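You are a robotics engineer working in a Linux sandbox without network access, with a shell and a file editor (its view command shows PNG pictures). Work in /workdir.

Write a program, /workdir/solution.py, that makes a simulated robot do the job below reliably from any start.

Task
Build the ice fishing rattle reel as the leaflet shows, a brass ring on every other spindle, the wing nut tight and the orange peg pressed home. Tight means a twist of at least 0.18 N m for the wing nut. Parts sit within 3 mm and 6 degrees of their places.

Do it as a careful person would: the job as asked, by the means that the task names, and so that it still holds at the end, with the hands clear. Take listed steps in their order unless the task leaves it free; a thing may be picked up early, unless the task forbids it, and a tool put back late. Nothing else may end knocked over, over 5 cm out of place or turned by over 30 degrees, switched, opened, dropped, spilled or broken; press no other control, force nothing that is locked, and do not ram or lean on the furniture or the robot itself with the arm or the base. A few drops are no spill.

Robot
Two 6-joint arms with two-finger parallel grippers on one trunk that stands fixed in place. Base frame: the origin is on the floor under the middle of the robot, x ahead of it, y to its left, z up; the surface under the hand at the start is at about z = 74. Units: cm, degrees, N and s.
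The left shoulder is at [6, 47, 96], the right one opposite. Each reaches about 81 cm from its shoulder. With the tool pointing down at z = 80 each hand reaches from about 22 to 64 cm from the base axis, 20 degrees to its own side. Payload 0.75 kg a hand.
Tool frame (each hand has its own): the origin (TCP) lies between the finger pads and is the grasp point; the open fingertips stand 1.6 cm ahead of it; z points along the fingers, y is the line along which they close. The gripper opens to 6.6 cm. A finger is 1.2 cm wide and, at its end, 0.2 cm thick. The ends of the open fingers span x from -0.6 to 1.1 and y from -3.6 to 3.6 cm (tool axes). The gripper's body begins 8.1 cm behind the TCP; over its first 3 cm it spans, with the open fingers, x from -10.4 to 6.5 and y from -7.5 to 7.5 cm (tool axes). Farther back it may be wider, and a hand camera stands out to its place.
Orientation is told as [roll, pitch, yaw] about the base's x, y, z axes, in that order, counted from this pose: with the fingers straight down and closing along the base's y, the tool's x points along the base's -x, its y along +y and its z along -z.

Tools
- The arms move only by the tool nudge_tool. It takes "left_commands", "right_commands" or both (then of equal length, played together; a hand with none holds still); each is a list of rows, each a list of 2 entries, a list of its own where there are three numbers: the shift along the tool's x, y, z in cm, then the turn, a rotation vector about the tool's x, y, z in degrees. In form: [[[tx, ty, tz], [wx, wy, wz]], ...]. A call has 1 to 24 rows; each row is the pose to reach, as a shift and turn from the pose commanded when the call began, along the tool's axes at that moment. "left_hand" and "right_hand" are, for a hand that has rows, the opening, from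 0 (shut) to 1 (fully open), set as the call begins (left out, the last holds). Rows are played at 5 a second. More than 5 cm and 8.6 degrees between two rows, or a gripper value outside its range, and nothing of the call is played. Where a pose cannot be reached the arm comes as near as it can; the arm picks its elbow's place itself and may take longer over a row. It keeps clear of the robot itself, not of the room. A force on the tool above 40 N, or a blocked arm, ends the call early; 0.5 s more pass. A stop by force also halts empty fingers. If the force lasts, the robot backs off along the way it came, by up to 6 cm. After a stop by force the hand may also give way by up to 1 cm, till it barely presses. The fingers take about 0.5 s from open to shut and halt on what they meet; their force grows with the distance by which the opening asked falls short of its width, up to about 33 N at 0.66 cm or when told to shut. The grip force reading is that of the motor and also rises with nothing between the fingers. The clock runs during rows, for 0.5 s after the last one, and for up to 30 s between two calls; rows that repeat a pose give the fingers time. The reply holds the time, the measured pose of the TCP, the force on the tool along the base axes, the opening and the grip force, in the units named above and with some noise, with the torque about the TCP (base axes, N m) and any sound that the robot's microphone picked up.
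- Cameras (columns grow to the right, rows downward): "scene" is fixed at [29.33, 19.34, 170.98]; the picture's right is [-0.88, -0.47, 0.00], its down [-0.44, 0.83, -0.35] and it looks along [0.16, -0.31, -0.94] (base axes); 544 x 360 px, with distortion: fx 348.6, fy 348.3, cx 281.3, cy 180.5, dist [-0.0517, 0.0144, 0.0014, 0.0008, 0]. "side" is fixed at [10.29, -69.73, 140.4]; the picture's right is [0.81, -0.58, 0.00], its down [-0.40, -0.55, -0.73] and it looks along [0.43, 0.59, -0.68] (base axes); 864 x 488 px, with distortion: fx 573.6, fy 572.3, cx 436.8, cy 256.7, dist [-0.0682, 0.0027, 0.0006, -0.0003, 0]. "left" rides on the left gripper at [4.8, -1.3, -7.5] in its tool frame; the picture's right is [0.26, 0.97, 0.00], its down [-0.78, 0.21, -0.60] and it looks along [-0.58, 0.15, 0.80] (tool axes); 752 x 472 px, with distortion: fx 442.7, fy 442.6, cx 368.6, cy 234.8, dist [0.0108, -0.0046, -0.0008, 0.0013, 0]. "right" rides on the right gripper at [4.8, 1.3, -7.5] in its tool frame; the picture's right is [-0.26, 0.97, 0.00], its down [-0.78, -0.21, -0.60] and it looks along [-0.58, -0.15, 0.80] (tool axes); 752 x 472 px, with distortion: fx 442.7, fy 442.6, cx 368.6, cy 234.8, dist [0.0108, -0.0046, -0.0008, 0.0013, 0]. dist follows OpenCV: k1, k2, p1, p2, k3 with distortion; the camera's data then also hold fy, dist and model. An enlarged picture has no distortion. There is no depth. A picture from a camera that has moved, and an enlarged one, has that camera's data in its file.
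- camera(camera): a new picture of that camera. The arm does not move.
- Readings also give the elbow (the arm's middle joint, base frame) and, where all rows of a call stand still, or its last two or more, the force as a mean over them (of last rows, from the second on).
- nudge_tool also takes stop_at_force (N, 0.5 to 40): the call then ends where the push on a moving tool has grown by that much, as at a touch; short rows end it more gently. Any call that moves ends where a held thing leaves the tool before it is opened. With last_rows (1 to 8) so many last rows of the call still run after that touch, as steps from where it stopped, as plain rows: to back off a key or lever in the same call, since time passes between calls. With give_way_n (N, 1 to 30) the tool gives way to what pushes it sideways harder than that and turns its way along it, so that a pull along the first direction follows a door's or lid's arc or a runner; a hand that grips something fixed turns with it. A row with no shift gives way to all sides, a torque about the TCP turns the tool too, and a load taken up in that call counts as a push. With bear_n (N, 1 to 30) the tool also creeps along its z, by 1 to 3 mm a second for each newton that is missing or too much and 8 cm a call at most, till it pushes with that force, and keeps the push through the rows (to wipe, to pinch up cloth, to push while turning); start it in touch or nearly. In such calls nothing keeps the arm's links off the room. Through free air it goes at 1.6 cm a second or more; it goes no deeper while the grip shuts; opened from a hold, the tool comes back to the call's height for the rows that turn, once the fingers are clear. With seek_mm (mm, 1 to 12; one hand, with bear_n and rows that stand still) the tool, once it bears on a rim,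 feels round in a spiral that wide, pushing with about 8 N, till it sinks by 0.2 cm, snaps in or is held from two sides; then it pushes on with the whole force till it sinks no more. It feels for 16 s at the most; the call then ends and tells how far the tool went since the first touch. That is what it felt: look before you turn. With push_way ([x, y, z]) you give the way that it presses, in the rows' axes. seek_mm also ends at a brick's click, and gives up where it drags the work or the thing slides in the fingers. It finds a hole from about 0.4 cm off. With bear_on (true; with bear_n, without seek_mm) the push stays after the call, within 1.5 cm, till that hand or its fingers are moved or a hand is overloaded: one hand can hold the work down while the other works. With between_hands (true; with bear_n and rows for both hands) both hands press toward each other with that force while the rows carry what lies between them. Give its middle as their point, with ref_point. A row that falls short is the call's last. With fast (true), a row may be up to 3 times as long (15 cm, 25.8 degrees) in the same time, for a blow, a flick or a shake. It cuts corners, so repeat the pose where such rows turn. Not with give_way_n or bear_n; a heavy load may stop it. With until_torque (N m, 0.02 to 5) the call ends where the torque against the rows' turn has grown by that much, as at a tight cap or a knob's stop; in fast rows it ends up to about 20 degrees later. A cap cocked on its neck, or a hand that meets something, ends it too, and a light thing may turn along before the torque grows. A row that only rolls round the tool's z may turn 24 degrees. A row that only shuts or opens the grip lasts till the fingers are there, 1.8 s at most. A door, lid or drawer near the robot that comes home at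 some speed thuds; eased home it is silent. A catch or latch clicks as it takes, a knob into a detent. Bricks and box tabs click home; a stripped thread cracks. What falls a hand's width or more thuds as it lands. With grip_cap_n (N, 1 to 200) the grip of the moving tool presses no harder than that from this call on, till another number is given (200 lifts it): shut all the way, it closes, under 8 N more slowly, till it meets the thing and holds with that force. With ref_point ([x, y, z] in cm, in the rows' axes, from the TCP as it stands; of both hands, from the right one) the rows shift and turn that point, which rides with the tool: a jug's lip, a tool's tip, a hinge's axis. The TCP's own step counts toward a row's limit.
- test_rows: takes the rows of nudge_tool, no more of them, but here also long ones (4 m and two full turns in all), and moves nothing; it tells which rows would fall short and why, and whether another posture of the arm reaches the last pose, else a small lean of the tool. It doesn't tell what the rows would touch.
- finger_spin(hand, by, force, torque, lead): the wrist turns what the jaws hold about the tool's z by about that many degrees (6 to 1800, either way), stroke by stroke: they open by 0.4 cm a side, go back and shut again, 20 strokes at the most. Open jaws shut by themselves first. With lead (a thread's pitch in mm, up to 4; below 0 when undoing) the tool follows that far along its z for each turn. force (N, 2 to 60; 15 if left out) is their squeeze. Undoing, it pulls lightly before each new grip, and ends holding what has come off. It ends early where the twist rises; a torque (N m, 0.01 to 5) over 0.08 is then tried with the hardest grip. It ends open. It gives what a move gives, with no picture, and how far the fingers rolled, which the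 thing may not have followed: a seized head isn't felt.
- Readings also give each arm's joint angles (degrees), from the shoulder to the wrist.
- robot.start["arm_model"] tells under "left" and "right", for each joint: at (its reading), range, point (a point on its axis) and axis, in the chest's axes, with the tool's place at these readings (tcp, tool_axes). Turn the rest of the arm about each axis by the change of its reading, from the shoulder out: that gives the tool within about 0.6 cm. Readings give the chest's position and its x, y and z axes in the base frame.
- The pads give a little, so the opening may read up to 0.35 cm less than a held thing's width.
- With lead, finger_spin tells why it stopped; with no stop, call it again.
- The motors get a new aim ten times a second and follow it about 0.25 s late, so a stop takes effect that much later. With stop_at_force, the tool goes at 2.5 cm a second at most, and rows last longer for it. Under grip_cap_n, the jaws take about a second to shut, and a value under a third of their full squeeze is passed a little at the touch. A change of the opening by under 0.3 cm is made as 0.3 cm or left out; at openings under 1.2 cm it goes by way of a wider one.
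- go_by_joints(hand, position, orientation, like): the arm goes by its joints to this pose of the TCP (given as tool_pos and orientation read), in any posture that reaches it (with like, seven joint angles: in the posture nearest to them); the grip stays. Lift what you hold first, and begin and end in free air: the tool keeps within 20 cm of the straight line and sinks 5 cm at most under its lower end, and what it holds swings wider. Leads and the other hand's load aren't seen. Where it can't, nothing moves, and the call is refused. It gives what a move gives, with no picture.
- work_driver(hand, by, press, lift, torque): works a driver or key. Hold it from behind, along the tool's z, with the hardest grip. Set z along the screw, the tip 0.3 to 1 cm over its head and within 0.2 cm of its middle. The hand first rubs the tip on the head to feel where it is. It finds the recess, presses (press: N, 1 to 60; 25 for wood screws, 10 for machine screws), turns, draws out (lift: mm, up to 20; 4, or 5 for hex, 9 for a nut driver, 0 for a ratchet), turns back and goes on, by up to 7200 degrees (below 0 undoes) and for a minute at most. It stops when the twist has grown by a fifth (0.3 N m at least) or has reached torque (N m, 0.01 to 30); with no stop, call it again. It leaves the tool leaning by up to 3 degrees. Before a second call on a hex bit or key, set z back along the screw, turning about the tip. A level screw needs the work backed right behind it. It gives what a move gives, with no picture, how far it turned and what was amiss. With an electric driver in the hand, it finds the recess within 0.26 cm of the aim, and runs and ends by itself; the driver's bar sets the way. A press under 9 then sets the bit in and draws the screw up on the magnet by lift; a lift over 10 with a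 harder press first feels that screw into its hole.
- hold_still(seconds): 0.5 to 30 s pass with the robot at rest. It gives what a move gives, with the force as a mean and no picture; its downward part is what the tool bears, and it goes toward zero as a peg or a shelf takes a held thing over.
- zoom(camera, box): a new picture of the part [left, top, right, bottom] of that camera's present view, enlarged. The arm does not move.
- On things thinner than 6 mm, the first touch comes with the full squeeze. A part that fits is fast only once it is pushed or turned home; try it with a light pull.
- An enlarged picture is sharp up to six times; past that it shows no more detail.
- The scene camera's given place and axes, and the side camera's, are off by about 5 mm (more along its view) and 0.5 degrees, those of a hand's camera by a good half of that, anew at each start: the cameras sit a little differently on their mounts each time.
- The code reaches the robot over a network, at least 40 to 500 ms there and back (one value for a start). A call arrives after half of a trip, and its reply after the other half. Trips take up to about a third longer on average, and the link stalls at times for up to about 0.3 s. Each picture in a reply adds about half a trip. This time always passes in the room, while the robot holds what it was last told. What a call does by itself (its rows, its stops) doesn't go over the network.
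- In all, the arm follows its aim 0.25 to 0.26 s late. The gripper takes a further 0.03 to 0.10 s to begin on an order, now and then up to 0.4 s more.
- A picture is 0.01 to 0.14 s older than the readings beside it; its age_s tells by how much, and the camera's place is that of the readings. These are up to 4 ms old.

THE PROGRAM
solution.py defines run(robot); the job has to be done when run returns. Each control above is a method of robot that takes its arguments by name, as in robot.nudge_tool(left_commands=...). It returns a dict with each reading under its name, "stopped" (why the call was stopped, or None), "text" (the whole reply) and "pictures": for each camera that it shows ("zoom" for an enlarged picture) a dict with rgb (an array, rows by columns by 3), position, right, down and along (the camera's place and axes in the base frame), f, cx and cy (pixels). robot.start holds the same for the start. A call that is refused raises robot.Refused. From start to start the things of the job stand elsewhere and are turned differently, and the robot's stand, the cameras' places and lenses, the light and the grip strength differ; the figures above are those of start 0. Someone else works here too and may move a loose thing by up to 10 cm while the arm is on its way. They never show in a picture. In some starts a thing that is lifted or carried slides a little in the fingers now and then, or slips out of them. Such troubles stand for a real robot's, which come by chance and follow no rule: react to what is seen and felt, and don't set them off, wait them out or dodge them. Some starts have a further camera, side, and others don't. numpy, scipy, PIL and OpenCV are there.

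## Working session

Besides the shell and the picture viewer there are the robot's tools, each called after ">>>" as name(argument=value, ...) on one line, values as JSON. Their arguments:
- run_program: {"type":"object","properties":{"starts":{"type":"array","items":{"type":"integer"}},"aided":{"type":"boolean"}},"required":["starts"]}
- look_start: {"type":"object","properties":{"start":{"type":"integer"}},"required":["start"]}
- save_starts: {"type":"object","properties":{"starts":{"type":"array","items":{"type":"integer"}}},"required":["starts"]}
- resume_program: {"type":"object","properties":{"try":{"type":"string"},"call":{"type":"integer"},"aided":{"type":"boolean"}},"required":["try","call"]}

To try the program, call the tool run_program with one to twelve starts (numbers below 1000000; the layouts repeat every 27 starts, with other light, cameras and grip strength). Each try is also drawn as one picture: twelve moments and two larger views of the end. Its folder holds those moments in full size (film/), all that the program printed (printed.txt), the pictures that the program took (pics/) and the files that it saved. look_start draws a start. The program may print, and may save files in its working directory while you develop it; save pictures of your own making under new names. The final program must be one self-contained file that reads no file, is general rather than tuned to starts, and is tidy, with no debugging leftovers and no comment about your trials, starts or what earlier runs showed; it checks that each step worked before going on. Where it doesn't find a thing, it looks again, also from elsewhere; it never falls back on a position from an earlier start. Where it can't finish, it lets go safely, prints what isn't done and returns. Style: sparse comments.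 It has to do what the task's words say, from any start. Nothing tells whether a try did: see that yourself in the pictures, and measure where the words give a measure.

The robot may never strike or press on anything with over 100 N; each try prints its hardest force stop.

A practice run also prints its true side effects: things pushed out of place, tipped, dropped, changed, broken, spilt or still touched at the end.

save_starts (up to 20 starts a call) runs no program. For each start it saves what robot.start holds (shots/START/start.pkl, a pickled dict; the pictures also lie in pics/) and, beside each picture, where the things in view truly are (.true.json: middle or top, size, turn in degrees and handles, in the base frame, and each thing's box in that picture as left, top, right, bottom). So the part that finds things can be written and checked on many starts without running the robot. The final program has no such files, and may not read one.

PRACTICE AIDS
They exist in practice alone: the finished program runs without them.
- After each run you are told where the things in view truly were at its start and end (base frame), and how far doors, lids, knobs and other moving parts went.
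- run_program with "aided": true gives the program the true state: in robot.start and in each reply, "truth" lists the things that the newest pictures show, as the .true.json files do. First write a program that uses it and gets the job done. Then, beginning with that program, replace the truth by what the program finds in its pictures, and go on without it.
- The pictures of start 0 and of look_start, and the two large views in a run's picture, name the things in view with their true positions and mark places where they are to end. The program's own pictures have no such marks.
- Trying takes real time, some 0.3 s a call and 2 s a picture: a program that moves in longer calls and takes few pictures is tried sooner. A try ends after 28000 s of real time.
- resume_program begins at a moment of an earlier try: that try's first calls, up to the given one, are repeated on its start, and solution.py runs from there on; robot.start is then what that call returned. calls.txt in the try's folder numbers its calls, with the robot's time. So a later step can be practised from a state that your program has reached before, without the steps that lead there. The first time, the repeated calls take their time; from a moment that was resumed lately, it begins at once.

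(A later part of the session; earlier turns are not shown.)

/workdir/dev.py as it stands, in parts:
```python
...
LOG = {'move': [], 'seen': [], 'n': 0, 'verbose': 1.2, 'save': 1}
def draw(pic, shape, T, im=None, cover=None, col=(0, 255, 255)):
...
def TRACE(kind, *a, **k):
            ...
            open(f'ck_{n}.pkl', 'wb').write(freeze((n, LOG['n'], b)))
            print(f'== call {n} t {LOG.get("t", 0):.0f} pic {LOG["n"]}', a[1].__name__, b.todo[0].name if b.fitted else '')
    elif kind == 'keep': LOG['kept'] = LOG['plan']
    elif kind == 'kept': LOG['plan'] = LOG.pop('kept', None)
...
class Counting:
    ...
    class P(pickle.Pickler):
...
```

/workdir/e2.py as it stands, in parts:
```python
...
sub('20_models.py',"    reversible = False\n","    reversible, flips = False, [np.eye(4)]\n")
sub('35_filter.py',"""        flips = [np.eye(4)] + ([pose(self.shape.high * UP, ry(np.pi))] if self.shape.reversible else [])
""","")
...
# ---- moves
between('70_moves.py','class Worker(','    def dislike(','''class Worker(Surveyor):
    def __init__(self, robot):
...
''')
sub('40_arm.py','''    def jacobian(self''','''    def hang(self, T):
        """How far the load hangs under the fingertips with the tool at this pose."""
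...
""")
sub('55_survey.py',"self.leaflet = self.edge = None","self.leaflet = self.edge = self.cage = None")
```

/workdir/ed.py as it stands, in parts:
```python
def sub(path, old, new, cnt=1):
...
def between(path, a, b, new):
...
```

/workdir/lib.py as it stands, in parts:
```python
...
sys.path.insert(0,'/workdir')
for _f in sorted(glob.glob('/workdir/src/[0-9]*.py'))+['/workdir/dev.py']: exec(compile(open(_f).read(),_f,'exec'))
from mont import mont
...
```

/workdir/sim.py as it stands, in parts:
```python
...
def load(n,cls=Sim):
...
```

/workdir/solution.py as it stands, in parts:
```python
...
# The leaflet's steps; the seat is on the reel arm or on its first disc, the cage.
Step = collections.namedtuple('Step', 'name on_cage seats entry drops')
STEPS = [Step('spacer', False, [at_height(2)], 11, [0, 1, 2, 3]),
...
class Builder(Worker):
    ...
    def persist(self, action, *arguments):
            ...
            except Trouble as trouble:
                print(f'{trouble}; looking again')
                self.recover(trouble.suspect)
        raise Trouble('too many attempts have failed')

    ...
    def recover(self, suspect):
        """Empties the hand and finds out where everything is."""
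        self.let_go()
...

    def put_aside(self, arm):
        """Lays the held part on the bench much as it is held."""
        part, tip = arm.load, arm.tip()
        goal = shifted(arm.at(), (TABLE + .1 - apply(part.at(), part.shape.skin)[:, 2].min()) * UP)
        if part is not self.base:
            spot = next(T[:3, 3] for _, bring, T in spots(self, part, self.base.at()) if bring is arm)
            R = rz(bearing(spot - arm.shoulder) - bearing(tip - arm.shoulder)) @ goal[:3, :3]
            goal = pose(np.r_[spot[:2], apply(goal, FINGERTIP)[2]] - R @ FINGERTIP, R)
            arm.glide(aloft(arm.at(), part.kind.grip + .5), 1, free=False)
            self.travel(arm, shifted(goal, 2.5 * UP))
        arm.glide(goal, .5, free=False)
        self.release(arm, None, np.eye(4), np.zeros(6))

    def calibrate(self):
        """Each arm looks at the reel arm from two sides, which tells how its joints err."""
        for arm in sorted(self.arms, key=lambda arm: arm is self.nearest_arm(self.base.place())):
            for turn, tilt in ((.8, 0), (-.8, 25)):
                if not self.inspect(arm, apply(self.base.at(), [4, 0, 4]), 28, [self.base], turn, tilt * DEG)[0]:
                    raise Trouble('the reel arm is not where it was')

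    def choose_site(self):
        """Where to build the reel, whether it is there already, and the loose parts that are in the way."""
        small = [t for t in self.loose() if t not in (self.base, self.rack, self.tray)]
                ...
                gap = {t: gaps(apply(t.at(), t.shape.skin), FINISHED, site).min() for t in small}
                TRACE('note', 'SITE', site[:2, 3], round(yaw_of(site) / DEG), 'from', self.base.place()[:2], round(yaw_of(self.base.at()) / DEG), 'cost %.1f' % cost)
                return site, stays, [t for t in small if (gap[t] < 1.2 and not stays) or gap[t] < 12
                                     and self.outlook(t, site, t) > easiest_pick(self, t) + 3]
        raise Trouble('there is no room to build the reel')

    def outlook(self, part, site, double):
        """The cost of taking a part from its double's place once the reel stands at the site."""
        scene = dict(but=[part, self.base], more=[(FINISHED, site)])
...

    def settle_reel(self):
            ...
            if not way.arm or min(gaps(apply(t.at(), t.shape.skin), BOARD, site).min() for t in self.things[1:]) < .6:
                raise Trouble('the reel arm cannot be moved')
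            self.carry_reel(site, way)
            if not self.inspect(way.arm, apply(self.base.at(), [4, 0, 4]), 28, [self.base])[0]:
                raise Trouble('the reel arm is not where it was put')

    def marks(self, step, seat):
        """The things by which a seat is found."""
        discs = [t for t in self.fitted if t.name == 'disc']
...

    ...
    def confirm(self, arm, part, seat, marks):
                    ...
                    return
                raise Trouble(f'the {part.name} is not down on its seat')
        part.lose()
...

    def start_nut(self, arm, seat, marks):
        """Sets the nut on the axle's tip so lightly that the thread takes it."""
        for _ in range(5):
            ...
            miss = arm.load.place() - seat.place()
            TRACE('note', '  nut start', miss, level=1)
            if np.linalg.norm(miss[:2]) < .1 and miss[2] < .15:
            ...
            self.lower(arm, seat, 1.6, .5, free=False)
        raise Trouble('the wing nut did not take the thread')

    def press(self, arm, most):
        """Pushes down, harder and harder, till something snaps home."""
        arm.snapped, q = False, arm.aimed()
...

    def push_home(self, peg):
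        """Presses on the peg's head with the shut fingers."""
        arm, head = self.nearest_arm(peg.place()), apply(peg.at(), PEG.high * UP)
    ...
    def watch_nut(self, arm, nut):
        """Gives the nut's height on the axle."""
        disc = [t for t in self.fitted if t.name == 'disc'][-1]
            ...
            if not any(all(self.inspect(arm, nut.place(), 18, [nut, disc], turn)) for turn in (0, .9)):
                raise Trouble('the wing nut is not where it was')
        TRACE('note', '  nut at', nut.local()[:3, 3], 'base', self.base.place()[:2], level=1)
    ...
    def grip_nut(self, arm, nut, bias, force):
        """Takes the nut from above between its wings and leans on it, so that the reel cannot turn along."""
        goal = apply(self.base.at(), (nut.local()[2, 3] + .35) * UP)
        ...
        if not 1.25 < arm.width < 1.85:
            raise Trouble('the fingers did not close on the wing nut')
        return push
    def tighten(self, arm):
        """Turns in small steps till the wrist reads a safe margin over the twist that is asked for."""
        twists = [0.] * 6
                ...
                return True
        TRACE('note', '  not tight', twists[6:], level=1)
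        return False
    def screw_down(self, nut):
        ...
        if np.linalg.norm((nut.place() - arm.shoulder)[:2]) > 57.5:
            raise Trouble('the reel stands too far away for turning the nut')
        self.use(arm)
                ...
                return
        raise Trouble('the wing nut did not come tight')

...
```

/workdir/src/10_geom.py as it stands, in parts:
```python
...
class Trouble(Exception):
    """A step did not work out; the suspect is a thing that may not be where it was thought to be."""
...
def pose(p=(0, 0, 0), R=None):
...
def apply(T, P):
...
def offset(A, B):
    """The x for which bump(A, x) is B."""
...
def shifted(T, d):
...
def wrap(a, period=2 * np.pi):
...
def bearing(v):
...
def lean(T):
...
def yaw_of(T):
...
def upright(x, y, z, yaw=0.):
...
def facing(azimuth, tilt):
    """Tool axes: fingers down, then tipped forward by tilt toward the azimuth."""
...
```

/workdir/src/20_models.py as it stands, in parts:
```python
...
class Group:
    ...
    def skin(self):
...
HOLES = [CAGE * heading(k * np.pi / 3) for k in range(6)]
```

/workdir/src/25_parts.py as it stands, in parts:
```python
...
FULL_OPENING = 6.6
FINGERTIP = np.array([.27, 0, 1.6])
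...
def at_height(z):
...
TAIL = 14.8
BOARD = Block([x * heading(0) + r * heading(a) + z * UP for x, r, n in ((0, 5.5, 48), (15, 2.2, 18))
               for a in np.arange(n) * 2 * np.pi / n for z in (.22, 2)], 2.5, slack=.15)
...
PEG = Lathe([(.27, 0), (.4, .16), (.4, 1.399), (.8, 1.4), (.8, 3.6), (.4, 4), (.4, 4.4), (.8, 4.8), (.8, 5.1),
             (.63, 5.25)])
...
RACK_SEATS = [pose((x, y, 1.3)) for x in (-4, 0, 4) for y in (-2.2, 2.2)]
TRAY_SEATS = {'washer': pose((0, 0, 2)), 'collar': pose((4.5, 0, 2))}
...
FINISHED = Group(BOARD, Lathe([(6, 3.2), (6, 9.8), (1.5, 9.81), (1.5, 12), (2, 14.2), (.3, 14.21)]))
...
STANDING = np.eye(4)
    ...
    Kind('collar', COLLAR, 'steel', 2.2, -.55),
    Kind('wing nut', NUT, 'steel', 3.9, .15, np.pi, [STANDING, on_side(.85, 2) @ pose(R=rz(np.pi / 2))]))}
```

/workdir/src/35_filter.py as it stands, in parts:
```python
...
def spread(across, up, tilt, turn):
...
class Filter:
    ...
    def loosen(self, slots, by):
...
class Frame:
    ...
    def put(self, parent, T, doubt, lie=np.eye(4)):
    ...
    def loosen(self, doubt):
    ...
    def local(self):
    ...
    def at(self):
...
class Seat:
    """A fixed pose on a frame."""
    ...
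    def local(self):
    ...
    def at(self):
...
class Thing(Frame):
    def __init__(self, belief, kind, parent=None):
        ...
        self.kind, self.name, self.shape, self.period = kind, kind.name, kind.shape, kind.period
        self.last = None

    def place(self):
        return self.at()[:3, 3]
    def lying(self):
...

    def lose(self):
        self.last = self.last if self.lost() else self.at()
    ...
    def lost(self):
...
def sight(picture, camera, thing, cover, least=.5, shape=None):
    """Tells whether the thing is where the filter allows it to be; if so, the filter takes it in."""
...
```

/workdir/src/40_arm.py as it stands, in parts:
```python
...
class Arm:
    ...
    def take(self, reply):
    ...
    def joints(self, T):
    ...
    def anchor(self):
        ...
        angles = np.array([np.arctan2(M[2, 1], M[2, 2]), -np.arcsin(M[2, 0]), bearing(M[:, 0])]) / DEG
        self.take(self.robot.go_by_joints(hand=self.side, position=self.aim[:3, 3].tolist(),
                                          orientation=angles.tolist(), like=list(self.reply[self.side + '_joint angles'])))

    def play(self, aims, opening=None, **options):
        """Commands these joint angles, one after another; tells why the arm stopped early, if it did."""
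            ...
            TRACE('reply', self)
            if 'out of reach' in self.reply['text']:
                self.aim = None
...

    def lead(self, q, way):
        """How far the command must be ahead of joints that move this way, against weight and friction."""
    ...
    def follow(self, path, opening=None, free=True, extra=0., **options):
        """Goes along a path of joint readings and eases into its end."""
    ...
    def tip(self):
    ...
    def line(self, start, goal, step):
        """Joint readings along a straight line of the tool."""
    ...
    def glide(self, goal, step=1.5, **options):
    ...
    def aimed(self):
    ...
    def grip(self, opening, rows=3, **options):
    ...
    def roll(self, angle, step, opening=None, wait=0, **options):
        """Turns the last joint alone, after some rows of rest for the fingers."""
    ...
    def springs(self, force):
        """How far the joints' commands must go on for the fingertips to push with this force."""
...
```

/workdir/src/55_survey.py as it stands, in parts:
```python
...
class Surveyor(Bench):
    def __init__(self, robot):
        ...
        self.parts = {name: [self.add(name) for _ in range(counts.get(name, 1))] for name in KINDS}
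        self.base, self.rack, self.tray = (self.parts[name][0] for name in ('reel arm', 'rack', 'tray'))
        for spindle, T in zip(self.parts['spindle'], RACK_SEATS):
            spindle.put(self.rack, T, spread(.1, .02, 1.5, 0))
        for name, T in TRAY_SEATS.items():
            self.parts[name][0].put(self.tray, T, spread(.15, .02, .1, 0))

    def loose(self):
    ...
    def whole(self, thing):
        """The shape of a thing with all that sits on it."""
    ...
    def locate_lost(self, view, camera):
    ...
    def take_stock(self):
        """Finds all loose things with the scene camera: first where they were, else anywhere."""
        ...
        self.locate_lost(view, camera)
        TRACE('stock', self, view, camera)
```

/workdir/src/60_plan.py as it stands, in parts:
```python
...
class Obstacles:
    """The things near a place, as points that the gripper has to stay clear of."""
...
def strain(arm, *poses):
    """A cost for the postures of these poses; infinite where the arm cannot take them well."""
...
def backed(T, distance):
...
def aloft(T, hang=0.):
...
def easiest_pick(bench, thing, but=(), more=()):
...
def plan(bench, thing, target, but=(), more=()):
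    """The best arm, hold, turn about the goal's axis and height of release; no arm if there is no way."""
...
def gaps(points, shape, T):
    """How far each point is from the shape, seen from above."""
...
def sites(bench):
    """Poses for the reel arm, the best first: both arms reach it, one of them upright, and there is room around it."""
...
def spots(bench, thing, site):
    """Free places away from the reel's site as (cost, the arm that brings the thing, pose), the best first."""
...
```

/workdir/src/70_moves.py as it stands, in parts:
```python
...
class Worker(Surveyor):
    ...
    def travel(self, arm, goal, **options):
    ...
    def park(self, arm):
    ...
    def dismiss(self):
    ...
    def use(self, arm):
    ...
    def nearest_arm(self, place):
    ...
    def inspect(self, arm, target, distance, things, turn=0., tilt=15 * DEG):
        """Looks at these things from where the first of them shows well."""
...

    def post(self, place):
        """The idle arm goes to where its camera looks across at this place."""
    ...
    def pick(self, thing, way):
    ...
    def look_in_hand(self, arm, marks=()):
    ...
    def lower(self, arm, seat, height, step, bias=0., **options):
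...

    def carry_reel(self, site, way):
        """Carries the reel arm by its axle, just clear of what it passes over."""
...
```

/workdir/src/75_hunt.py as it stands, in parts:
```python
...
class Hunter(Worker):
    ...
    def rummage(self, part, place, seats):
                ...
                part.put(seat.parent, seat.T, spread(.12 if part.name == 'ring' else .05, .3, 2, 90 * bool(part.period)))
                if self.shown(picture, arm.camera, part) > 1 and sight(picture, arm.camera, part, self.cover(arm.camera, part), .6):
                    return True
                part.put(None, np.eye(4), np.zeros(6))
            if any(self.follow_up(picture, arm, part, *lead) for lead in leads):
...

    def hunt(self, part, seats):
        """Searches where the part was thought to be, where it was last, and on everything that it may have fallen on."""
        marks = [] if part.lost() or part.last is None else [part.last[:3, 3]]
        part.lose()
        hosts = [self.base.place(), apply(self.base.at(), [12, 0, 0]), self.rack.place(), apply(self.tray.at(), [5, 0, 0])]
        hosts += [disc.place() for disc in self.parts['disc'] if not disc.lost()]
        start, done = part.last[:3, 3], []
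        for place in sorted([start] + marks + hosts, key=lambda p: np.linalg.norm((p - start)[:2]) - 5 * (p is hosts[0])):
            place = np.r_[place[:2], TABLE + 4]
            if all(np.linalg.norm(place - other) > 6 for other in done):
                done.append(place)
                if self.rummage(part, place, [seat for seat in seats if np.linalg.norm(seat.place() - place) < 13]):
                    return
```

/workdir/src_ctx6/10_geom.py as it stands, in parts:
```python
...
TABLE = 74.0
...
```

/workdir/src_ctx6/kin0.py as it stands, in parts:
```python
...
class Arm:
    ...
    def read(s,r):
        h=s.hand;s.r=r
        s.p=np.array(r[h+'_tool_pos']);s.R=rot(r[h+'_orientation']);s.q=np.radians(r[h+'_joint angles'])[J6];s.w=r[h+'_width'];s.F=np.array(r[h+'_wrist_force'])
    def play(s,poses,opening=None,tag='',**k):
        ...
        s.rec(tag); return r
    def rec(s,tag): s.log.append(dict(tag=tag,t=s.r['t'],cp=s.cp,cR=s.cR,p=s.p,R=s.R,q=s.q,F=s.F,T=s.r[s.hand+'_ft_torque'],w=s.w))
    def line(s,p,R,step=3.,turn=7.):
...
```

```bash
cd /workdir && cp exp_full.py exp.py && cat > src/80_job.py <<'EOF'
# ---------------------------------------------------------------- the job

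THREAD_START, NUT_SEAT, PITCH = 12.85, 12.1, .125

# The leaflet's steps; the seats are on the reel arm or on its first disc, the cage.
Step = collections.namedtuple('Step', 'name on_cage seats entry drops')
STEPS = [Step('spacer', False, [at_height(2)], 11, [0, 1, 2, 3]),
         Step('disc', False, [at_height(3.2)], 9.8, [.1, .6, 1.2]),
         Step('sleeve', False, [at_height(5.6)], 7.4, [.1, 1, 2]),
         Step('spindle', True, [pose(hole + .1 * UP) for hole in HOLES], .9, [0]),
         Step('ring', True, [pose(hole + UP) for hole in HOLES[::2]], 4.6, [.3, 1, 2, 3]),
         Step('disc', True, [at_height(5.6)], 4.2, [0]),
         Step('washer', False, [at_height(11.2)], 1.8, [.7]),
         Step('collar', False, [at_height(11.6)], 1.4, [.7]),
         Step('wing nut', False, [at_height(THREAD_START)], .15, [0]),
         Step('peg', False, [pose((TAIL, 0, .6))], 1.4, [0])]


class Slot:
    def __init__(self, step, T):
        self.step, self.name, self.T, self.part = step, step.name, T, None


class Keeper(Hunter):
    """Keeps track of what is on the reel, and of the room around it."""

    def __init__(self, robot):
        super().__init__(robot)
        self.slots = [Slot(step, T) for step in STEPS for T in step.seats]
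        self.suspect = None
        self.surveyed = self.calibrated = self.settled = self.audited = False

    def fitted(self, *names):
        return [slot.part for slot in self.slots if slot.part and (slot.name in names or not names)]

    def spare(self):
        """The parts that are in sight and not fitted."""
        return [t for t in self.things if t not in self.fitted() + self.holders and not t.lost()]

    def open_slots(self):
        """Those of the first step that is not done."""
        empty = [slot for slot in self.slots if not slot.part]
        return [slot for slot in empty if slot.step is empty[0].step]

    def seat(self, slot):
        return Seat(self.cage if slot.step.on_cage else self.base, slot.T)

    def seated(self, part, slot):
        T = inv(self.seat(slot).at()) @ part.at()
        return np.linalg.norm(T[:2, 3]) < .35 and T[2, 3] < (1.25 if part.name == 'peg' else .22) and lean(T) < 5 * DEG

    def fill(self, slot, part):
        slot.part = part
        self.cage = self.cage or (part if part.name == 'disc' else None)

    def vacate(self, part):
        for slot in self.slots:
            slot.part = None if slot.part is part else slot.part

    def seats_for(self, part):
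        """The free seats on which a lost part may be."""
        seats = [self.seat(slot) for slot in self.open_slots() if slot.name == part.name]
        if part.name == 'ring' and self.cage:
            seats = [Seat(self.cage, pose(hole + UP)) for hole in HOLES]
        if part.name == 'wing nut' and seats:
            seats += [Seat(self.base, at_height(NUT_SEAT + z)) for z in (.4, 0)]
        seats += [part.home] * bool(part.home)
        return [seat for seat in seats if all(np.linalg.norm(seat.place() - t.place()) > 1 for t in self.parts[part.name])]

    def survey(self):
        """Empties the hand and finds out where everything is."""
        self.let_go()
        self.use(None)
        known = {t: (t.at() @ inv(t.lie), t.lie) for t in self.things if not t.lost()}
        overview = self.take_stock()
        for thing, (T, lie) in known.items():
            missed = thing.lost() and thing.parent is None
            if missed:
                thing.put(None, T, spread(.4, .05, .1, 4 if thing.period or lie is not STANDING else 0), lie)
            if (missed or thing is self.suspect and np.linalg.norm((thing.at() @ inv(lie) - T)[:3, 3]) < 1) \
                    and not thing.lost() and not self.verify(thing):
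                self.give_up_on(thing, overview)
        self.comb(self.holders)
        if self.base.lost():
            raise Trouble('the reel arm is not to be seen')
        if self.base in known and np.abs(offset(known[self.base][0], self.base.at()) * [1, 1, 0, 0, 0, 10]).max() > 1.5:
            self.settled = False
        if self.cage:
            self.cage.loosen(spread(0, 0, .1, 6))
        for part in self.loose():
            if part.lost() and part.last is not None and part not in self.holders:
                self.hunt(part, self.seats_for(part))
        self.comb(self.things)
        for part, slot in itertools.product(self.spare(), self.open_slots()):
            if part.name == slot.name and self.base in part.hosts() and self.seated(part, slot):
                self.fill(slot, part)
        self.surveyed, self.audited, self.suspect = True, False, None

    def give_up_on(self, thing, overview):
        """The thing is lost, unless a fallen disc may be hiding it."""
        if thing not in self.holders or not any(disc.lost() for disc in self.parts['disc']):
            hosted = thing.parent is not None
            thing.lose()
            self.vacate(thing)
            if hosted:
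                self.locate_lost(*overview)

    def calibrate(self):
        """Each arm looks at the reel arm from two sides, which tells how its joints err."""
        for arm in sorted(self.arms, key=lambda arm: arm is self.nearest_arm(self.base.place())):
            for turn, tilt in ((.8, 0), (-.8, 25)):
                if not self.inspect(arm, apply(self.base.at(), [4, 0, 4]), 28, [self.base], turn, tilt * DEG)[0]:
                    raise Trouble('the reel arm is not where it was', self.base)
        self.calibrated = True

    def audit(self):
        """Makes sure, while the cage is open, that every spindle and ring is still in its place."""
        slots = [slot for slot in self.slots if slot.part and slot.name in ('spindle', 'ring')]
        doubts = dict.fromkeys(slots if len(self.fitted('disc')) == 1 else [], 0)
        arm = self.nearest_arm(self.base.place())
        for turn, tilt in ((0, 15), (1.1, 20), (-1.1, 20), (0, -10)):
            if not doubts:
                break
            for slot in doubts:
                slot.part.loosen(spread(.02, .08, 1.5, 0))
            found = self.inspect(arm, self.cage.place() + 3 * UP, 24, [self.cage] + [s.part for s in doubts], turn, tilt * DEG)
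            for slot, seen in zip(list(doubts), found[1:]):
                doubts[slot] += seen or self.shown(arm.first, arm.camera, slot.part) > 1.5
                if seen and self.seated(slot.part, slot):
                    del doubts[slot]
            TRACE('note', '  audit', [(s.name, n) for s, n in doubts.items()], level=1)
        for slot, count in doubts.items():
            if count > 1:
                part, slot.part = slot.part, None
                if self.seated(part, slot):
                    part.lose()
                raise Trouble(f'a {part.name} has left its place')
        self.audited = True

    def strays(self):
        """Loose parts that have come to rest on the reel."""
        return [t for t in self.spare() if t.parent is None and t.raised()
                and gaps(apply(t.at(), t.shape.skin), self.whole(self.base), self.base.at()).min() < .8]

    def clear(self):
        """Takes a fallen part off the reel, and before it any spindle that keeps the fingers from it."""
        stray = max(self.strays(), key=lambda t: t.place()[2] + 9 * (t.name == 'disc'))
        near = sorted(self.fitted('spindle'), key=lambda t: gaps(apply(t.at(), t.shape.skin), stray.shape, stray.at()).min())
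        self.audited = False
        for part in [stray] + near[:3 * (len(self.fitted('disc')) == 1)]:
            try:
                if self.shift(part, self.base.at()):
                    return
            finally:
                if self.base not in part.hosts():
                    self.vacate(part)
        raise Trouble(f'the fallen {stray.name} cannot be reached', stray)

    def outlook(self, part, site, double, but=()):
        """The cost of taking a part from its double's place once the reel stands at the site."""
        scene = dict(but=[part, self.base, *self.fitted(), *but], more=[(FINISHED, site)])
        if part.name == 'peg':
            return plan(self, double, Target(site @ STEPS[-1].seats[0], entry=STEPS[-1].entry), **scene).cost
        return easiest_pick(self, double, **scene)

    def choose_site(self):
        """Where to build the reel, whether it is there already, and the loose parts that are in the way."""
        spare = [t for t in self.spare() if self.base not in t.hosts()]
        ease = functools.cache(lambda t: easiest_pick(self, t, [self.base, *self.fitted(), *spare]))
        stuck = functools.cache(lambda t: t.parent is not None or easiest_pick(self, t, spare) == np.inf)
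        refused = []
        for cost, site in sites(self):
            stays = np.abs(offset(site, self.base.at())).max() < .01
            if any(np.linalg.norm(offset(site, other) * [1, 1, 0, 0, 0, 3]) < 2 for other in refused):
                continue
            gap = {t: gaps(apply(t.at(), t.shape.skin), FINISHED, site).min() for t in spare}
            near = [t for t in spare if gap[t] < 12]
            if any(stuck(t) and easiest_pick(self, t, [self.base, *self.fitted(), *spare], [(FINISHED, site)]) > ease(t) + 4
                   for t in near):
                refused.append(site)
            elif stays or plan(self, self.base, Target(site, period=2 * np.pi), but=[t for t in spare if not stuck(t)]).arm:
                TRACE('note', 'SITE', site[:2, 3], round(yaw_of(site) / DEG), 'from', self.base.place()[:2], round(yaw_of(self.base.at()) / DEG), 'cost %.1f' % cost, 'refused', len(refused))
                return site, stays, [t for t in near if not stuck(t) and (
                    gap[t] < 1.2 and not stays or self.outlook(t, site, t) > easiest_pick(self, t) + 3)]
        raise Trouble('there is no room to build the reel')

    def settle_reel(self):
        site, stays, in_the_way = self.choose_site()
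        for part in in_the_way:
            self.shift(part, site, functools.partial(self.outlook, part, site))
        if not stays:
            way = plan(self, self.base, Target(site, period=2 * np.pi))
            others = [apply(t.at(), t.shape.skin) for t in self.things if self.base not in t.hosts()]
            if not way.arm or gaps(np.vstack(others), BOARD, site).min() < .6:
                raise Trouble('the reel arm cannot be moved')
            self.carry_reel(site, way)
            self.jostle()
            if not self.verify(self.base):
                raise Trouble('the reel arm is not where it was put', self.base)
        self.settled, self.audited = True, False


class Builder(Keeper):
    def __init__(self, robot):
        super().__init__(robot)
        self.tight = self.home = False

    def next_task(self):
        for due, task in ((not self.surveyed, self.survey), (not self.calibrated, self.calibrate),
                          (self.strays(), self.clear), (not self.settled and not self.tight, self.settle_reel),
                          (not self.audited, self.audit), (self.fitted('wing nut') and not self.tight, self.screw_down),
                          (self.open_slots(), self.mount), (not self.home, self.push_home)):
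            if due:
                return task

    def undone(self):
        left = collections.Counter(slot.name for slot in self.slots if not slot.part)
        return ([f'{name} ({count} to fit)' for name, count in left.items()]
                + ['tightening the wing nut'] * (not self.tight) + ['pressing the peg home'] * (not self.home))

    def build(self):
        for arm in self.arms:
            self.find_fingers(arm, arm.first)
            self.park(arm)
        self.work()

    def work(self):
        best, patience = -1, 0
        while task := self.next_task():
            if len(self.fitted()) + self.tight > best:
                best, patience = len(self.fitted()) + self.tight, 30
            if patience <= 0:
                raise Trouble('too many attempts have failed')
            patience -= 1
            try:
                TRACE('check', self, task)
                task()
            except Trouble as trouble:
                print(f'{trouble}; looking again')
                self.surveyed, self.suspect = False, trouble.suspect or self.suspect
                for arm in self.arms:
                    self.belief.loosen(arm.slots, arm.DOUBT * .1)
        self.use(None)

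    def marks(self, slot):
        """The things by which a seat is found."""
        discs, spindles, place = self.fitted('disc'), self.fitted('spindle'), self.seat(slot).place()
        return {'ring': discs + [t for t in spindles if np.linalg.norm((t.place() - place)[:2]) < 1],
                'disc': discs + [self.base] + spindles, 'peg': [self.base]}.get(slot.name, discs[-1:] + [self.base])

    def choose(self):
        """The plan, the part, its slot and the target to go on with."""
        slots = self.open_slots()
        step, parts = slots[0].step, [t for t in self.spare() if t.name == slots[0].name]
        if not parts:
            raise Trouble(f'no {step.name} is to be seen')
        arm = self.nearest_arm(parts[0].place())
        parts.sort(key=lambda t: np.linalg.norm(t.place() - (arm.shoulder if t.parent is self.rack else self.base.place())))
        slots.sort(key=lambda slot: -np.linalg.norm(self.seat(slot).place() - arm.shoulder))
        ways = [(part, part.lie @ flip, slot) for part in parts[:3] for slot in slots[:2]
                for flip in part.shape.flips[:1 + part.lying()]]
        best = None
        for part, part.lie, slot in ways:
            target = Target(self.seat(slot).at(), STANDING, part.period if step.on_cage else 0, step.entry, step.drops)
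            way = plan(self, part, target)
            if not best or way.cost < best[0].cost:
                best = way, part, slot, target, part.lie
                TRACE('keep')
            if way.cost < 3:
                break
        TRACE('kept')
        way, part, slot, target, part.lie = best
        return way, part, slot, target

    def mount(self):
        """Puts the next part on."""
        way, part, slot, target = self.choose()
        if way.cost > 7:
            self.shift(part, self.base.at(), lambda double: plan(self, double, target, but=[part]).cost, way.cost - 3)
            way, part, slot, target = self.choose()
        if not way.arm:
            self.settled = False
            raise Trouble(f'there is no way to put the {part.name} on', part)
        arm, step, marks = way.arm, slot.step, self.marks(slot)
        seat = Seat(self.seat(slot).parent, slot.T @ pose(R=rz(way.turn)))
        TRACE('note', 'MOUNT', LOG['plan'], level=1)
        self.use(arm)
        shoulder = arm.shoulder * [1, -1, 1]
        if part.name == 'disc' and np.linalg.norm(part.place() - shoulder) > np.linalg.norm(seat.place() - shoulder):
            self.post(seat.place() + step.entry * UP)
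        self.pick(part, way)
        if part.name == 'wing nut':
            self.start_nut(arm, seat, marks)
        else:
            self.enter(arm, seat, step.entry, min(step.entry - way.drop + .05, .85), marks)
        if part.name == 'peg':
            self.press(arm, 14)
        elif step.entry - way.drop > 1:
            self.slide_down(arm, seat, step, way.drop)
        self.release(arm, seat.parent, seat.T, spread(.04, .3, 1.5, 3 if part.period else 0))
        self.jostle()
        self.dismiss()
        height = self.confirm(arm, part, slot)
        self.fill(slot, part)
        self.home = part.name == 'peg' and arm.snapped and height < .25
        self.audited = not (part.name == 'ring' and len(self.fitted('ring')) == 3)

    def slide_down(self, arm, seat, step, height):
        """Lowers a part that has entered; the second disc is rocked if it does not take the spindles at once."""
        if step.entry - height > 2.5:
            self.lower(arm, seat, height + 1.4, .8, free=False)
        for turn in (0, 4, -4, 0):
            short = self.lower(arm, Seat(seat, pose(R=rz(turn * DEG))), height, .4, free=False)[2]
            if short < .27 or not (step.name == 'disc' and step.on_cage):
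                return
        raise Trouble('the disc does not go onto the spindles')

    def confirm(self, arm, part, slot):
        """Sees that the part is down on its seat, and gives how high over it."""
        seat, seen = self.seat(slot), False
        for turn, tilt in ((0, 20), (.9, 30), (-.9, 30)):
            if self.inspect(arm, seat.place() + UP, 20, [part, *self.marks(slot)], turn, tilt * DEG)[0]:
                height = offset(seat.at(), part.at())[2]
                TRACE('note', '  seated', part.name, offset(seat.at(), part.at())[:3], round(lean(inv(seat.at()) @ part.at()) / DEG, 1), level=1)
                seen = height > -.25
                if seen and self.seated(part, slot):
                    return height
                part.loosen(spread(.03, .2, 1.5, 0))
        if not seen:
            part.lose()
            self.vacate(part)
        raise Trouble(f'the {part.name} is not down on its seat', part)

    def start_nut(self, arm, seat, marks):
        """Sets the nut on the axle's tip so lightly that the thread takes it."""
        for _ in range(5):
            self.hover(arm, seat, .15, marks)
            bias = self.line_up(arm, seat, .7)
            self.lower(arm, seat, -.2, .3, bias, free=False)
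            self.jostle()
            self.look_in_hand(arm, marks)
            miss = arm.load.place() - seat.place()
            TRACE('note', '  nut start', miss, level=1)
            if np.linalg.norm(miss[:2]) < .1 and miss[2] < .15:
                seat.T = upright(0, 0, THREAD_START, yaw_of(inv(self.base.at()) @ arm.load.at()))
                return
            self.lower(arm, seat, 1.6, .5, free=False)
        raise Trouble('the wing nut did not take the thread')

    def press(self, arm, most):
        """Pushes down, harder and harder, till something snaps home."""
        arm.snapped, q = False, arm.aimed()
        for force in np.arange(3, most + 1, 1.5):
            stopped = arm.play([q + arm.springs(-force * UP)] * 3)
            TRACE('note', '  press', force, arm.reply[arm.side + '_wrist_force'][2], arm.snapped, level=1)
            if stopped or arm.snapped or arm.reply[arm.side + '_wrist_force'][2] > 35:
                break
        if not stopped:
            arm.play([q + arm.springs(-force / 2 * UP)] * 2)

    def push_home(self):
        """Presses on the peg's head with the shut fingers."""
        slot = self.slots[-1]
        peg, head = slot.part, apply(slot.part.at(), PEG.high * UP)
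        arm = self.nearest_arm(head)
        around, radial = Obstacles(self, head, [peg]), bearing(head - arm.shoulder)
        attitudes = [(facing(radial + a, t), abs(np.sin(t))) for t in TILTS for a in np.arange(-6, 7) * SPIN]
        pushes = [pose(head + .5 * slant * UP - R @ FINGERTIP, R) for R, slant in attitudes]
        push = inv(peg.at()) @ min(pushes, key=lambda T: strain(arm, T, aloft(T)) + around.cost(T, 0) + 9 * (1 + T[2, 2]))
        self.use(arm)
        self.travel(arm, backed(peg.at() @ push, 5), opening=FULL_OPENING / 2)
        if not self.see(arm, peg, self.base)[0]:
            raise Trouble('the peg is not where it was', peg)
        T = peg.at() @ push
        arm.glide(shifted(T, 1.2 * UP), .8, opening=0)
        arm.glide(shifted(T, -.2 * UP), .4, free=False)
        self.press(arm, 24)
        arm.glide(shifted(T, 3 * UP), .8, free=False)
        peg.loosen(spread(.02, .4, 1, 0))
        self.jostle()
        self.home = self.confirm(arm, peg, slot) < .25

    def watch_nut(self, arm, nut):
        """Gives the nut's height on the axle."""
        disc = self.fitted('disc')[-1]
        self.base.loosen(spread(.25, 0, 0, 2))
        self.cage.loosen(spread(0, 0, .1, 6))
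        nut.loosen(spread(.02, .12, 1, 10))
        if not (np.linalg.norm(arm.tip() - nut.place()) < 3 and all(self.see(arm, nut, disc))):
            if not any(all(self.inspect(arm, nut.place(), 18, [nut, disc], turn)) for turn in (0, .9)):
                nut.loosen(spread(0, .2, 0, 60))
                raise Trouble('the wing nut is not where it was', nut)
        TRACE('note', '  nut at', nut.local()[:3, 3], 'base', self.base.place()[:2], level=1)
        return nut.local()[2, 3]

    def grip_nut(self, arm, nut, bias, force):
        """Takes the nut from above between its wings and leans on it, so that the reel cannot turn along."""
        goal = apply(self.base.at(), (nut.local()[2, 3] + .35) * UP)
        for _ in range(4):
            q = arm.joints(pose(goal + bias + 1.6 * UP, facing(yaw_of(nut.at()), 0)))
            q[5] = wrap(q[5] + 75 * DEG, np.pi) - 75 * DEG
            above = shifted(arm.at(q), UP)
            if np.linalg.norm(arm.tip() - goal) > 2.5:
                self.travel(arm, shifted(above, 2 * UP), opening=5.6)
            high = arm.joints(above)
            arm.follow([np.r_[high[:5], arm.q[5]], high] + arm.line(above, arm.at(q), .4), opening=5.6)
            miss = apply(arm.at(), 1.6 * UP) - goal
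            bias -= .5 * miss
            TRACE('note', '    land', miss, level=1.2)
            if abs(miss[2]) < .3 and np.linalg.norm(miss[:2]) < .35:
                break
        q, push = arm.aimed(), arm.springs(-force * UP)
        arm.play([q] * 4 + [q + push / 2, q + push], 0)
        if not 1.25 < arm.width < 1.85:
            nut.loosen(spread(0, .2, 0, 60))
            raise Trouble('the fingers did not close on the wing nut', nut)
        return push

    def tighten(self, arm):
        """Turns in small steps till the wrist reads a safe margin over the twist that is asked for."""
        twists = [0.] * 7
        while arm.q[5] < 140 * DEG and len(twists) < 44:
            if arm.roll((6 if twists[-1] < .25 else 4) * DEG, 2 * DEG):
                return False
            twists.append(arm.reply[arm.side + '_ft_torque'][2])
            if twists[-1] > .46 or min(twists[-2:]) > .36 or min(twists[-7:]) > .28:
                TRACE('note', '  tight', twists[7:], level=1)
                return True
        TRACE('note', '  not tight', twists[7:], level=1)
        return False

    def screw_down(self):
        nut = self.fitted('wing nut')[0]
        arm, bias, seated = self.nearest_arm(nut.place()), np.zeros(3), False
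        if np.linalg.norm((nut.place() - arm.shoulder)[:2]) > 57.5:
            raise Trouble('the reel stands too far away for turning the nut')
        self.use(arm)
        for stroke in range(30):
            if stroke % 3 == 0 or seated:
                seated &= self.watch_nut(arm, nut) < NUT_SEAT + .25
            push, start = self.grip_nut(arm, nut, bias, 10 if seated else 8), arm.q[5]
            tight = seated and self.tighten(arm)
            if seated:
                arm.roll(-2 * DEG, 2 * DEG)
            else:
                seated = bool(arm.roll(100 * DEG - start, 12 * DEG, until_torque=.14))
            turn = arm.q[5] - start
            TRACE('note', '  stroke', stroke, round(turn / DEG), arm.width, arm.reply[arm.side + '_ft_torque'][2], seated, level=1.2)
            height = max(NUT_SEAT, nut.local()[2, 3] - PITCH * turn / (2 * np.pi))
            nut.put(self.base, upright(0, 0, height, yaw_of(nut.local()) - turn + 25 * DEG * seated),
                    spread(.02, .1, 1, 20 if seated else 6))
            if arm.aim is not None:
                arm.play([arm.aimed() - push / 2, arm.aimed() - push])
            if seated or stroke % 3 == 2:
                arm.grip(5.6, rows=2)
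            if tight and self.watch_nut(arm, nut) < NUT_SEAT + .2:
                self.tight = True
                return self.find_tail()
        raise Trouble('the wing nut did not come tight')

    def find_tail(self):
        """The reel may have turned along with the nut."""
        for thing in (self.base, self.cage, *self.fitted('wing nut')):
            thing.loosen(spread(0, 0, 0, 20))
        for turn in (.6, -.6):
            tail = apply(self.base.at(), [11, 0, 2])
            if not self.inspect(self.nearest_arm(tail), tail, 28, [self.base], turn, 0)[0]:
                raise Trouble('the reel has turned', self.base)
            TRACE('note', '  tail', round(yaw_of(self.base.at()) / DEG, 1), round(self.belief.P[self.base.slots[5], self.base.slots[5]] ** .5 / DEG, 2), level=1)


EOF
cat > src/90_run.py <<'EOF'
def run(robot):
    builder = Builder(robot)
    try:
        builder.build()
        print('The rattle reel is built.')
    except Exception as trouble:
        TRACE('crash', trouble)
        print(f'Stopped: {trouble}. Not done: ' + ', '.join(builder.undone()) + '.')
        with contextlib.suppress(Exception):
            builder.let_go()
        with contextlib.suppress(Exception):
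            builder.use(None)

EOF
cat > /tmp/e.py <<'EOF'
from ed import *
sub('35_filter.py','''        self.last = None

''','''        self.last = self.home = None

''')
sub('35_filter.py','''    def lose(self):''','''    def raised(self):
        """Whether it rests on something other than the bench."""
        T = self.at() @ inv(self.lie)
        return T[2, 3] > TABLE + .9 or lean(T) > 12 * DEG

    def lose(self):''')
sub('55_survey.py','''        self.base, self.rack, self.tray = (self.parts[name][0] for name in ('reel arm', 'rack', 'tray'))
        for spindle, T in zip(self.parts['spindle'], RACK_SEATS):
            spindle.put(self.rack, T, spread(.1, .02, 1.5, 0))
        for name, T in TRAY_SEATS.items():
            self.parts[name][0].put(self.tray, T, spread(.15, .02, .1, 0))
''','''        self.holders = self.base, self.rack, self.tray = [self.parts[name][0] for name in ('reel arm', 'rack', 'tray')]
        for spindle, T in zip(self.parts['spindle'], RACK_SEATS):
            spindle.put(self.rack, T, spread(.1, .02, 1.5, 0))
        for name, T in TRAY_SEATS.items():
            self.parts[name][0].put(self.tray, T, spread(.15, .02, .1, 0))
        for thing in self.things:
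            thing.home = thing.parent and Seat(thing.parent, thing.local())
''')
sub('55_survey.py','''        TRACE('stock', self, view, camera)
''','''        TRACE('stock', self, view, camera)
        return view, camera
''')
sub('40_arm.py','''        self.take(self.robot.go_by_joints(hand=self.side, position=self.aim[:3, 3].tolist(),
                                          orientation=angles.tolist(), like=list(self.reply[self.side + '_joint angles'])))
''','''        with contextlib.suppress(self.robot.Refused):
            self.take(self.robot.go_by_joints(hand=self.side, position=self.aim[:3, 3].tolist(), orientation=angles.tolist(),
                                              like=list(self.reply[self.side + '_joint angles'])))
''')
between('40_arm.py',"            if 'out of reach' in self.reply['text']:","    def lead(",'''            stopped = 'out of reach' if 'out of reach' in self.reply['text'] else self.reply['stopped']
            if stopped:
                self.aim = None
            if self.load and ('left the tool' in self.reply['text'] or self.width < .25):
                part, self.load = self.load, None
                part.lose()
                raise Trouble(f'the {part.name} slipped out of the fingers')
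            if stopped:
                return stopped

''')
sub('70_moves.py','''    def post(self, place):''','''    def verify(self, thing):
        """Takes a close look at where a thing is thought to be."""
        middle, distance = apply(thing.at(), thing.shape.skin.mean(0)), 28 if thing in self.holders else 22
        return any(self.inspect(self.nearest_arm(middle), middle, distance, thing.hosts()[:2], turn)[0] for turn in (.7, -.7))

    def post(self, place):''')
sub('70_moves.py','''    def carry_reel(self''','''    def put_aside(self, arm):
        """Lays the held part on the bench, if need be just as it hangs."""
        part, T = arm.load, arm.at()
        if part is not self.base:
            if self.shift(part, self.base.at()):
                return
            spot = next(spot for _, bring, spot in spots(self, part, self.base.at()) if bring is arm)[:3, 3]
            T = pose(spot + 10 * UP, facing(bearing(spot - arm.shoulder), 0))
            self.travel(arm, T)
        lowest = apply(T @ part.local(), part.shape.skin)[:, 2].min()
        arm.glide(shifted(T, (TABLE + .1 - lowest) * UP), .5, free=False)
        self.release(arm, None, part.at(), np.zeros(6))
        part.lose()

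    def let_go(self):
        arm = self.busy
        if arm and arm.load:
            self.put_aside(arm)
        elif arm:
            arm.grip(min(arm.width + 1.5, FULL_OPENING))

    def carry_reel(self''')
between('75_hunt.py','''    def hunt(self''',None,'''    def hunt(self, part, seats):
        """Searches where a lost part was last, and on everything that it may have fallen on."""
        hosts = [(self.base, 0), (self.base, 12), (self.rack, 0), (self.tray, 5)] + [(disc, 0) for disc in self.parts['disc']]
        start, done = part.last[:3, 3], []
        places = [apply(host.at(), [x, 0, 0]) for host, x in hosts if not host.lost()] + [start]
        for place in sorted(places, key=lambda p: np.linalg.norm((p - start)[:2]) - 5 * (p is places[0])):
            place = np.r_[place[:2], TABLE + 4]
            if all(np.linalg.norm(place - other) > 6 for other in done):
                done.append(place)
                if self.rummage(part, place, [seat for seat in seats if np.linalg.norm(seat.place() - place) < 13]):
                    return


''')
sub('75_hunt.py','''                if self.shown(picture, arm.camera, part) > 1 and sight(picture, arm.camera, part, self.cover(arm.camera, part), .6):
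                    return True
''','''                if (self.shown(picture, arm.camera, part) > 1 and sight(picture, arm.camera, part, self.cover(arm.camera, part), .6)
                        and offset(seat.at(), part.at())[2] > -.25):
                    return True
''')
sub('/workdir/dev.py',"a[1].__name__, b.todo[0].name if b.fitted else '')","a[1].__name__, *[s.name for s in b.open_slots()[:a[1].__name__ == 'mount']])")
sub('/workdir/dev.py',"    elif kind == 'keep':","""    elif kind == 'crash':
        import traceback
        if not isinstance(a[0], Trouble): print('CRASH', traceback.format_exc()[-900:])
    elif kind == 'leads':
        part, pic, camera, mask, found = a
        LOG['n'] += 1
        print(f'  [{LOG["n"]}] leads', part.name, *[f'{s:.2f} {T[:3, 3]} {lean(T) / DEG:.0f}' for s, T in found[:3]])
        if LOG['save']:
            im = pic.rgb.copy(); im[mask > 0] = im[mask > 0] * .75
            for (s, T), col in list(zip(found, [(0, 255, 0), (255, 255, 0), (255, 0, 255)]))[::-1]: draw(pic, part.shape, inv(camera) @ T, im, None, col)
            cv2.putText(im, str(LOG['n']), (5, 22), 0, .7, (255, 255, 0), 2)
            cv2.imwrite(f'{LOG.get("dir", ".")}/see{LOG["n"]:03d}.jpg', im[..., ::-1], [cv2.IMWRITE_JPEG_QUALITY, 85])
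    elif kind == 'keep':""")
EOF
PYTHONPATH=/workdir python /tmp/e.py && ./mk.sh && cat c1.py && grep -rh "left the tool" runs/044*/log.txt | head -3; ls over | head -80 | tr '\n' ' '
```

```text
ok
from lib import *
def ld(n):
    s=pickle.load(open(f'over/{n}.pkl','rb'));T=s['T']
    return Picture(dict(rgb=s['rgb'],f=s['f'][0],cx=s['centre'][0],cy=s['centre'][1],position=T[:3,3],right=T[:3,0],down=T[:3,1],along=T[:3,2]))
NS=sorted(int(f[5:-4]) for f in glob.glob('over/[0-9]*.pkl'))
if __name__=='__main__':
  stats={};crops=[]
  for n in NS:
    pic=ld(n);L=np.log(cv2.GaussianBlur(pic.rgb,(0,0),.8).astype('f4')+6)
    tab=np.median(L[200:650,300:1100].reshape(-1,3),0);c=L-tab
    small=cv2.resize(pic.rgb,None,fx=.125,fy=.125,interpolation=cv2.INTER_AREA)
    bg=np.log(cv2.resize(cv2.medianBlur(small,31),tuple(pic.size)).astype('f4')+6)
    F=np.dstack([c[...,0]-c[...,1],c[...,0]-c[...,2],(L-bg).mean(2)])
    print(n,np.exp(tab)-6,pic.T[:3,3],round(pic.floor(),2))
    for t in truth(n%27):
        nm=t['name'].split()[1];cc=np.array(t['centre']);a=t['yaw']*DEG
        if nm=='arm': cc=cc-5.85*heading(a);nm='reel arm'
        T=inv(pic.T)@upright(cc[0],cc[1],t['foot_top_z'][0],a);sh=KINDS[nm].shape
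        S=np.diag(spread(.8,.02,.1,2)**2);r=pic.search(sh,[T],Group(),20)
        if not r: continue
        T2,info,share=pic.fit(sh,r[0][1],T,S,Group())
        r_={'spacer':.8,'sleeve':.9,'ring':1,'disc':3,'reel arm':3,'washer':.9,'collar':.8,'spindle':.3}[nm];z={'reel arm':2,'disc':1,'spindle':3}.get(nm) or sh.high
        uv=pic.pixel(apply(T2,[r_*heading(a)+z*UP for a in np.arange(12)*np.pi/6]))
        stats.setdefault(nm,[]).append(np.r_[np.median(sample(F,uv[None])[0],0),share,np.linalg.norm(offset(T,T2)[:2])])
  for k,v in stats.items(): print(k,len(v),'mean',np.mean(v,0),'min',np.min(v,0),'max',np.max(v,0))
   t 97.2 heard: thud stopped in row 8 (left hand): the held thing left the tool; the commanded pose is now the measured one
   t 532.1 heard: thud stopped in row 6 (left hand): the held thing left the tool; the commanded pose is now the measured one
   t 201.7 stopped in row 5 (left hand): the held thing left the tool; the commanded pose is now the measured one
27.pkl 28.pkl 282.pkl 283.pkl 284.pkl 285.pkl 286.pkl 287.pkl 288.pkl 289.pkl 29.pkl 290.pkl 291.pkl 292.pkl 293.pkl 294.pkl 295.pkl 30.pkl 31.pkl 32.pkl 33.pkl 34.pkl 35.pkl 36.pkl 37.pkl 38.pkl b27.bin b28.bin b282.bin b283.bin b284.bin b285.bin b286.bin b287.bin b288.bin b289.bin b29.bin b290.bin b291.bin b292.bin b293.bin b294.bin b295.bin b30.bin b31.bin b32.bin b33.bin b34.bin b35.bin b36.bin b37.bin b38.bin p27.pkl p28.pkl p282.pkl p283.pkl p284.pkl p285.pkl p286.pkl p287.pkl p288.pkl p289.pkl p29.pkl p290.pkl p291.pkl p292.pkl p293.pkl p294.pkl p295.pkl p30.pkl p31.pkl p32.pkl p33.pkl p34.pkl p35.pkl p36.pkl p37.pkl p38.pkl 
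```

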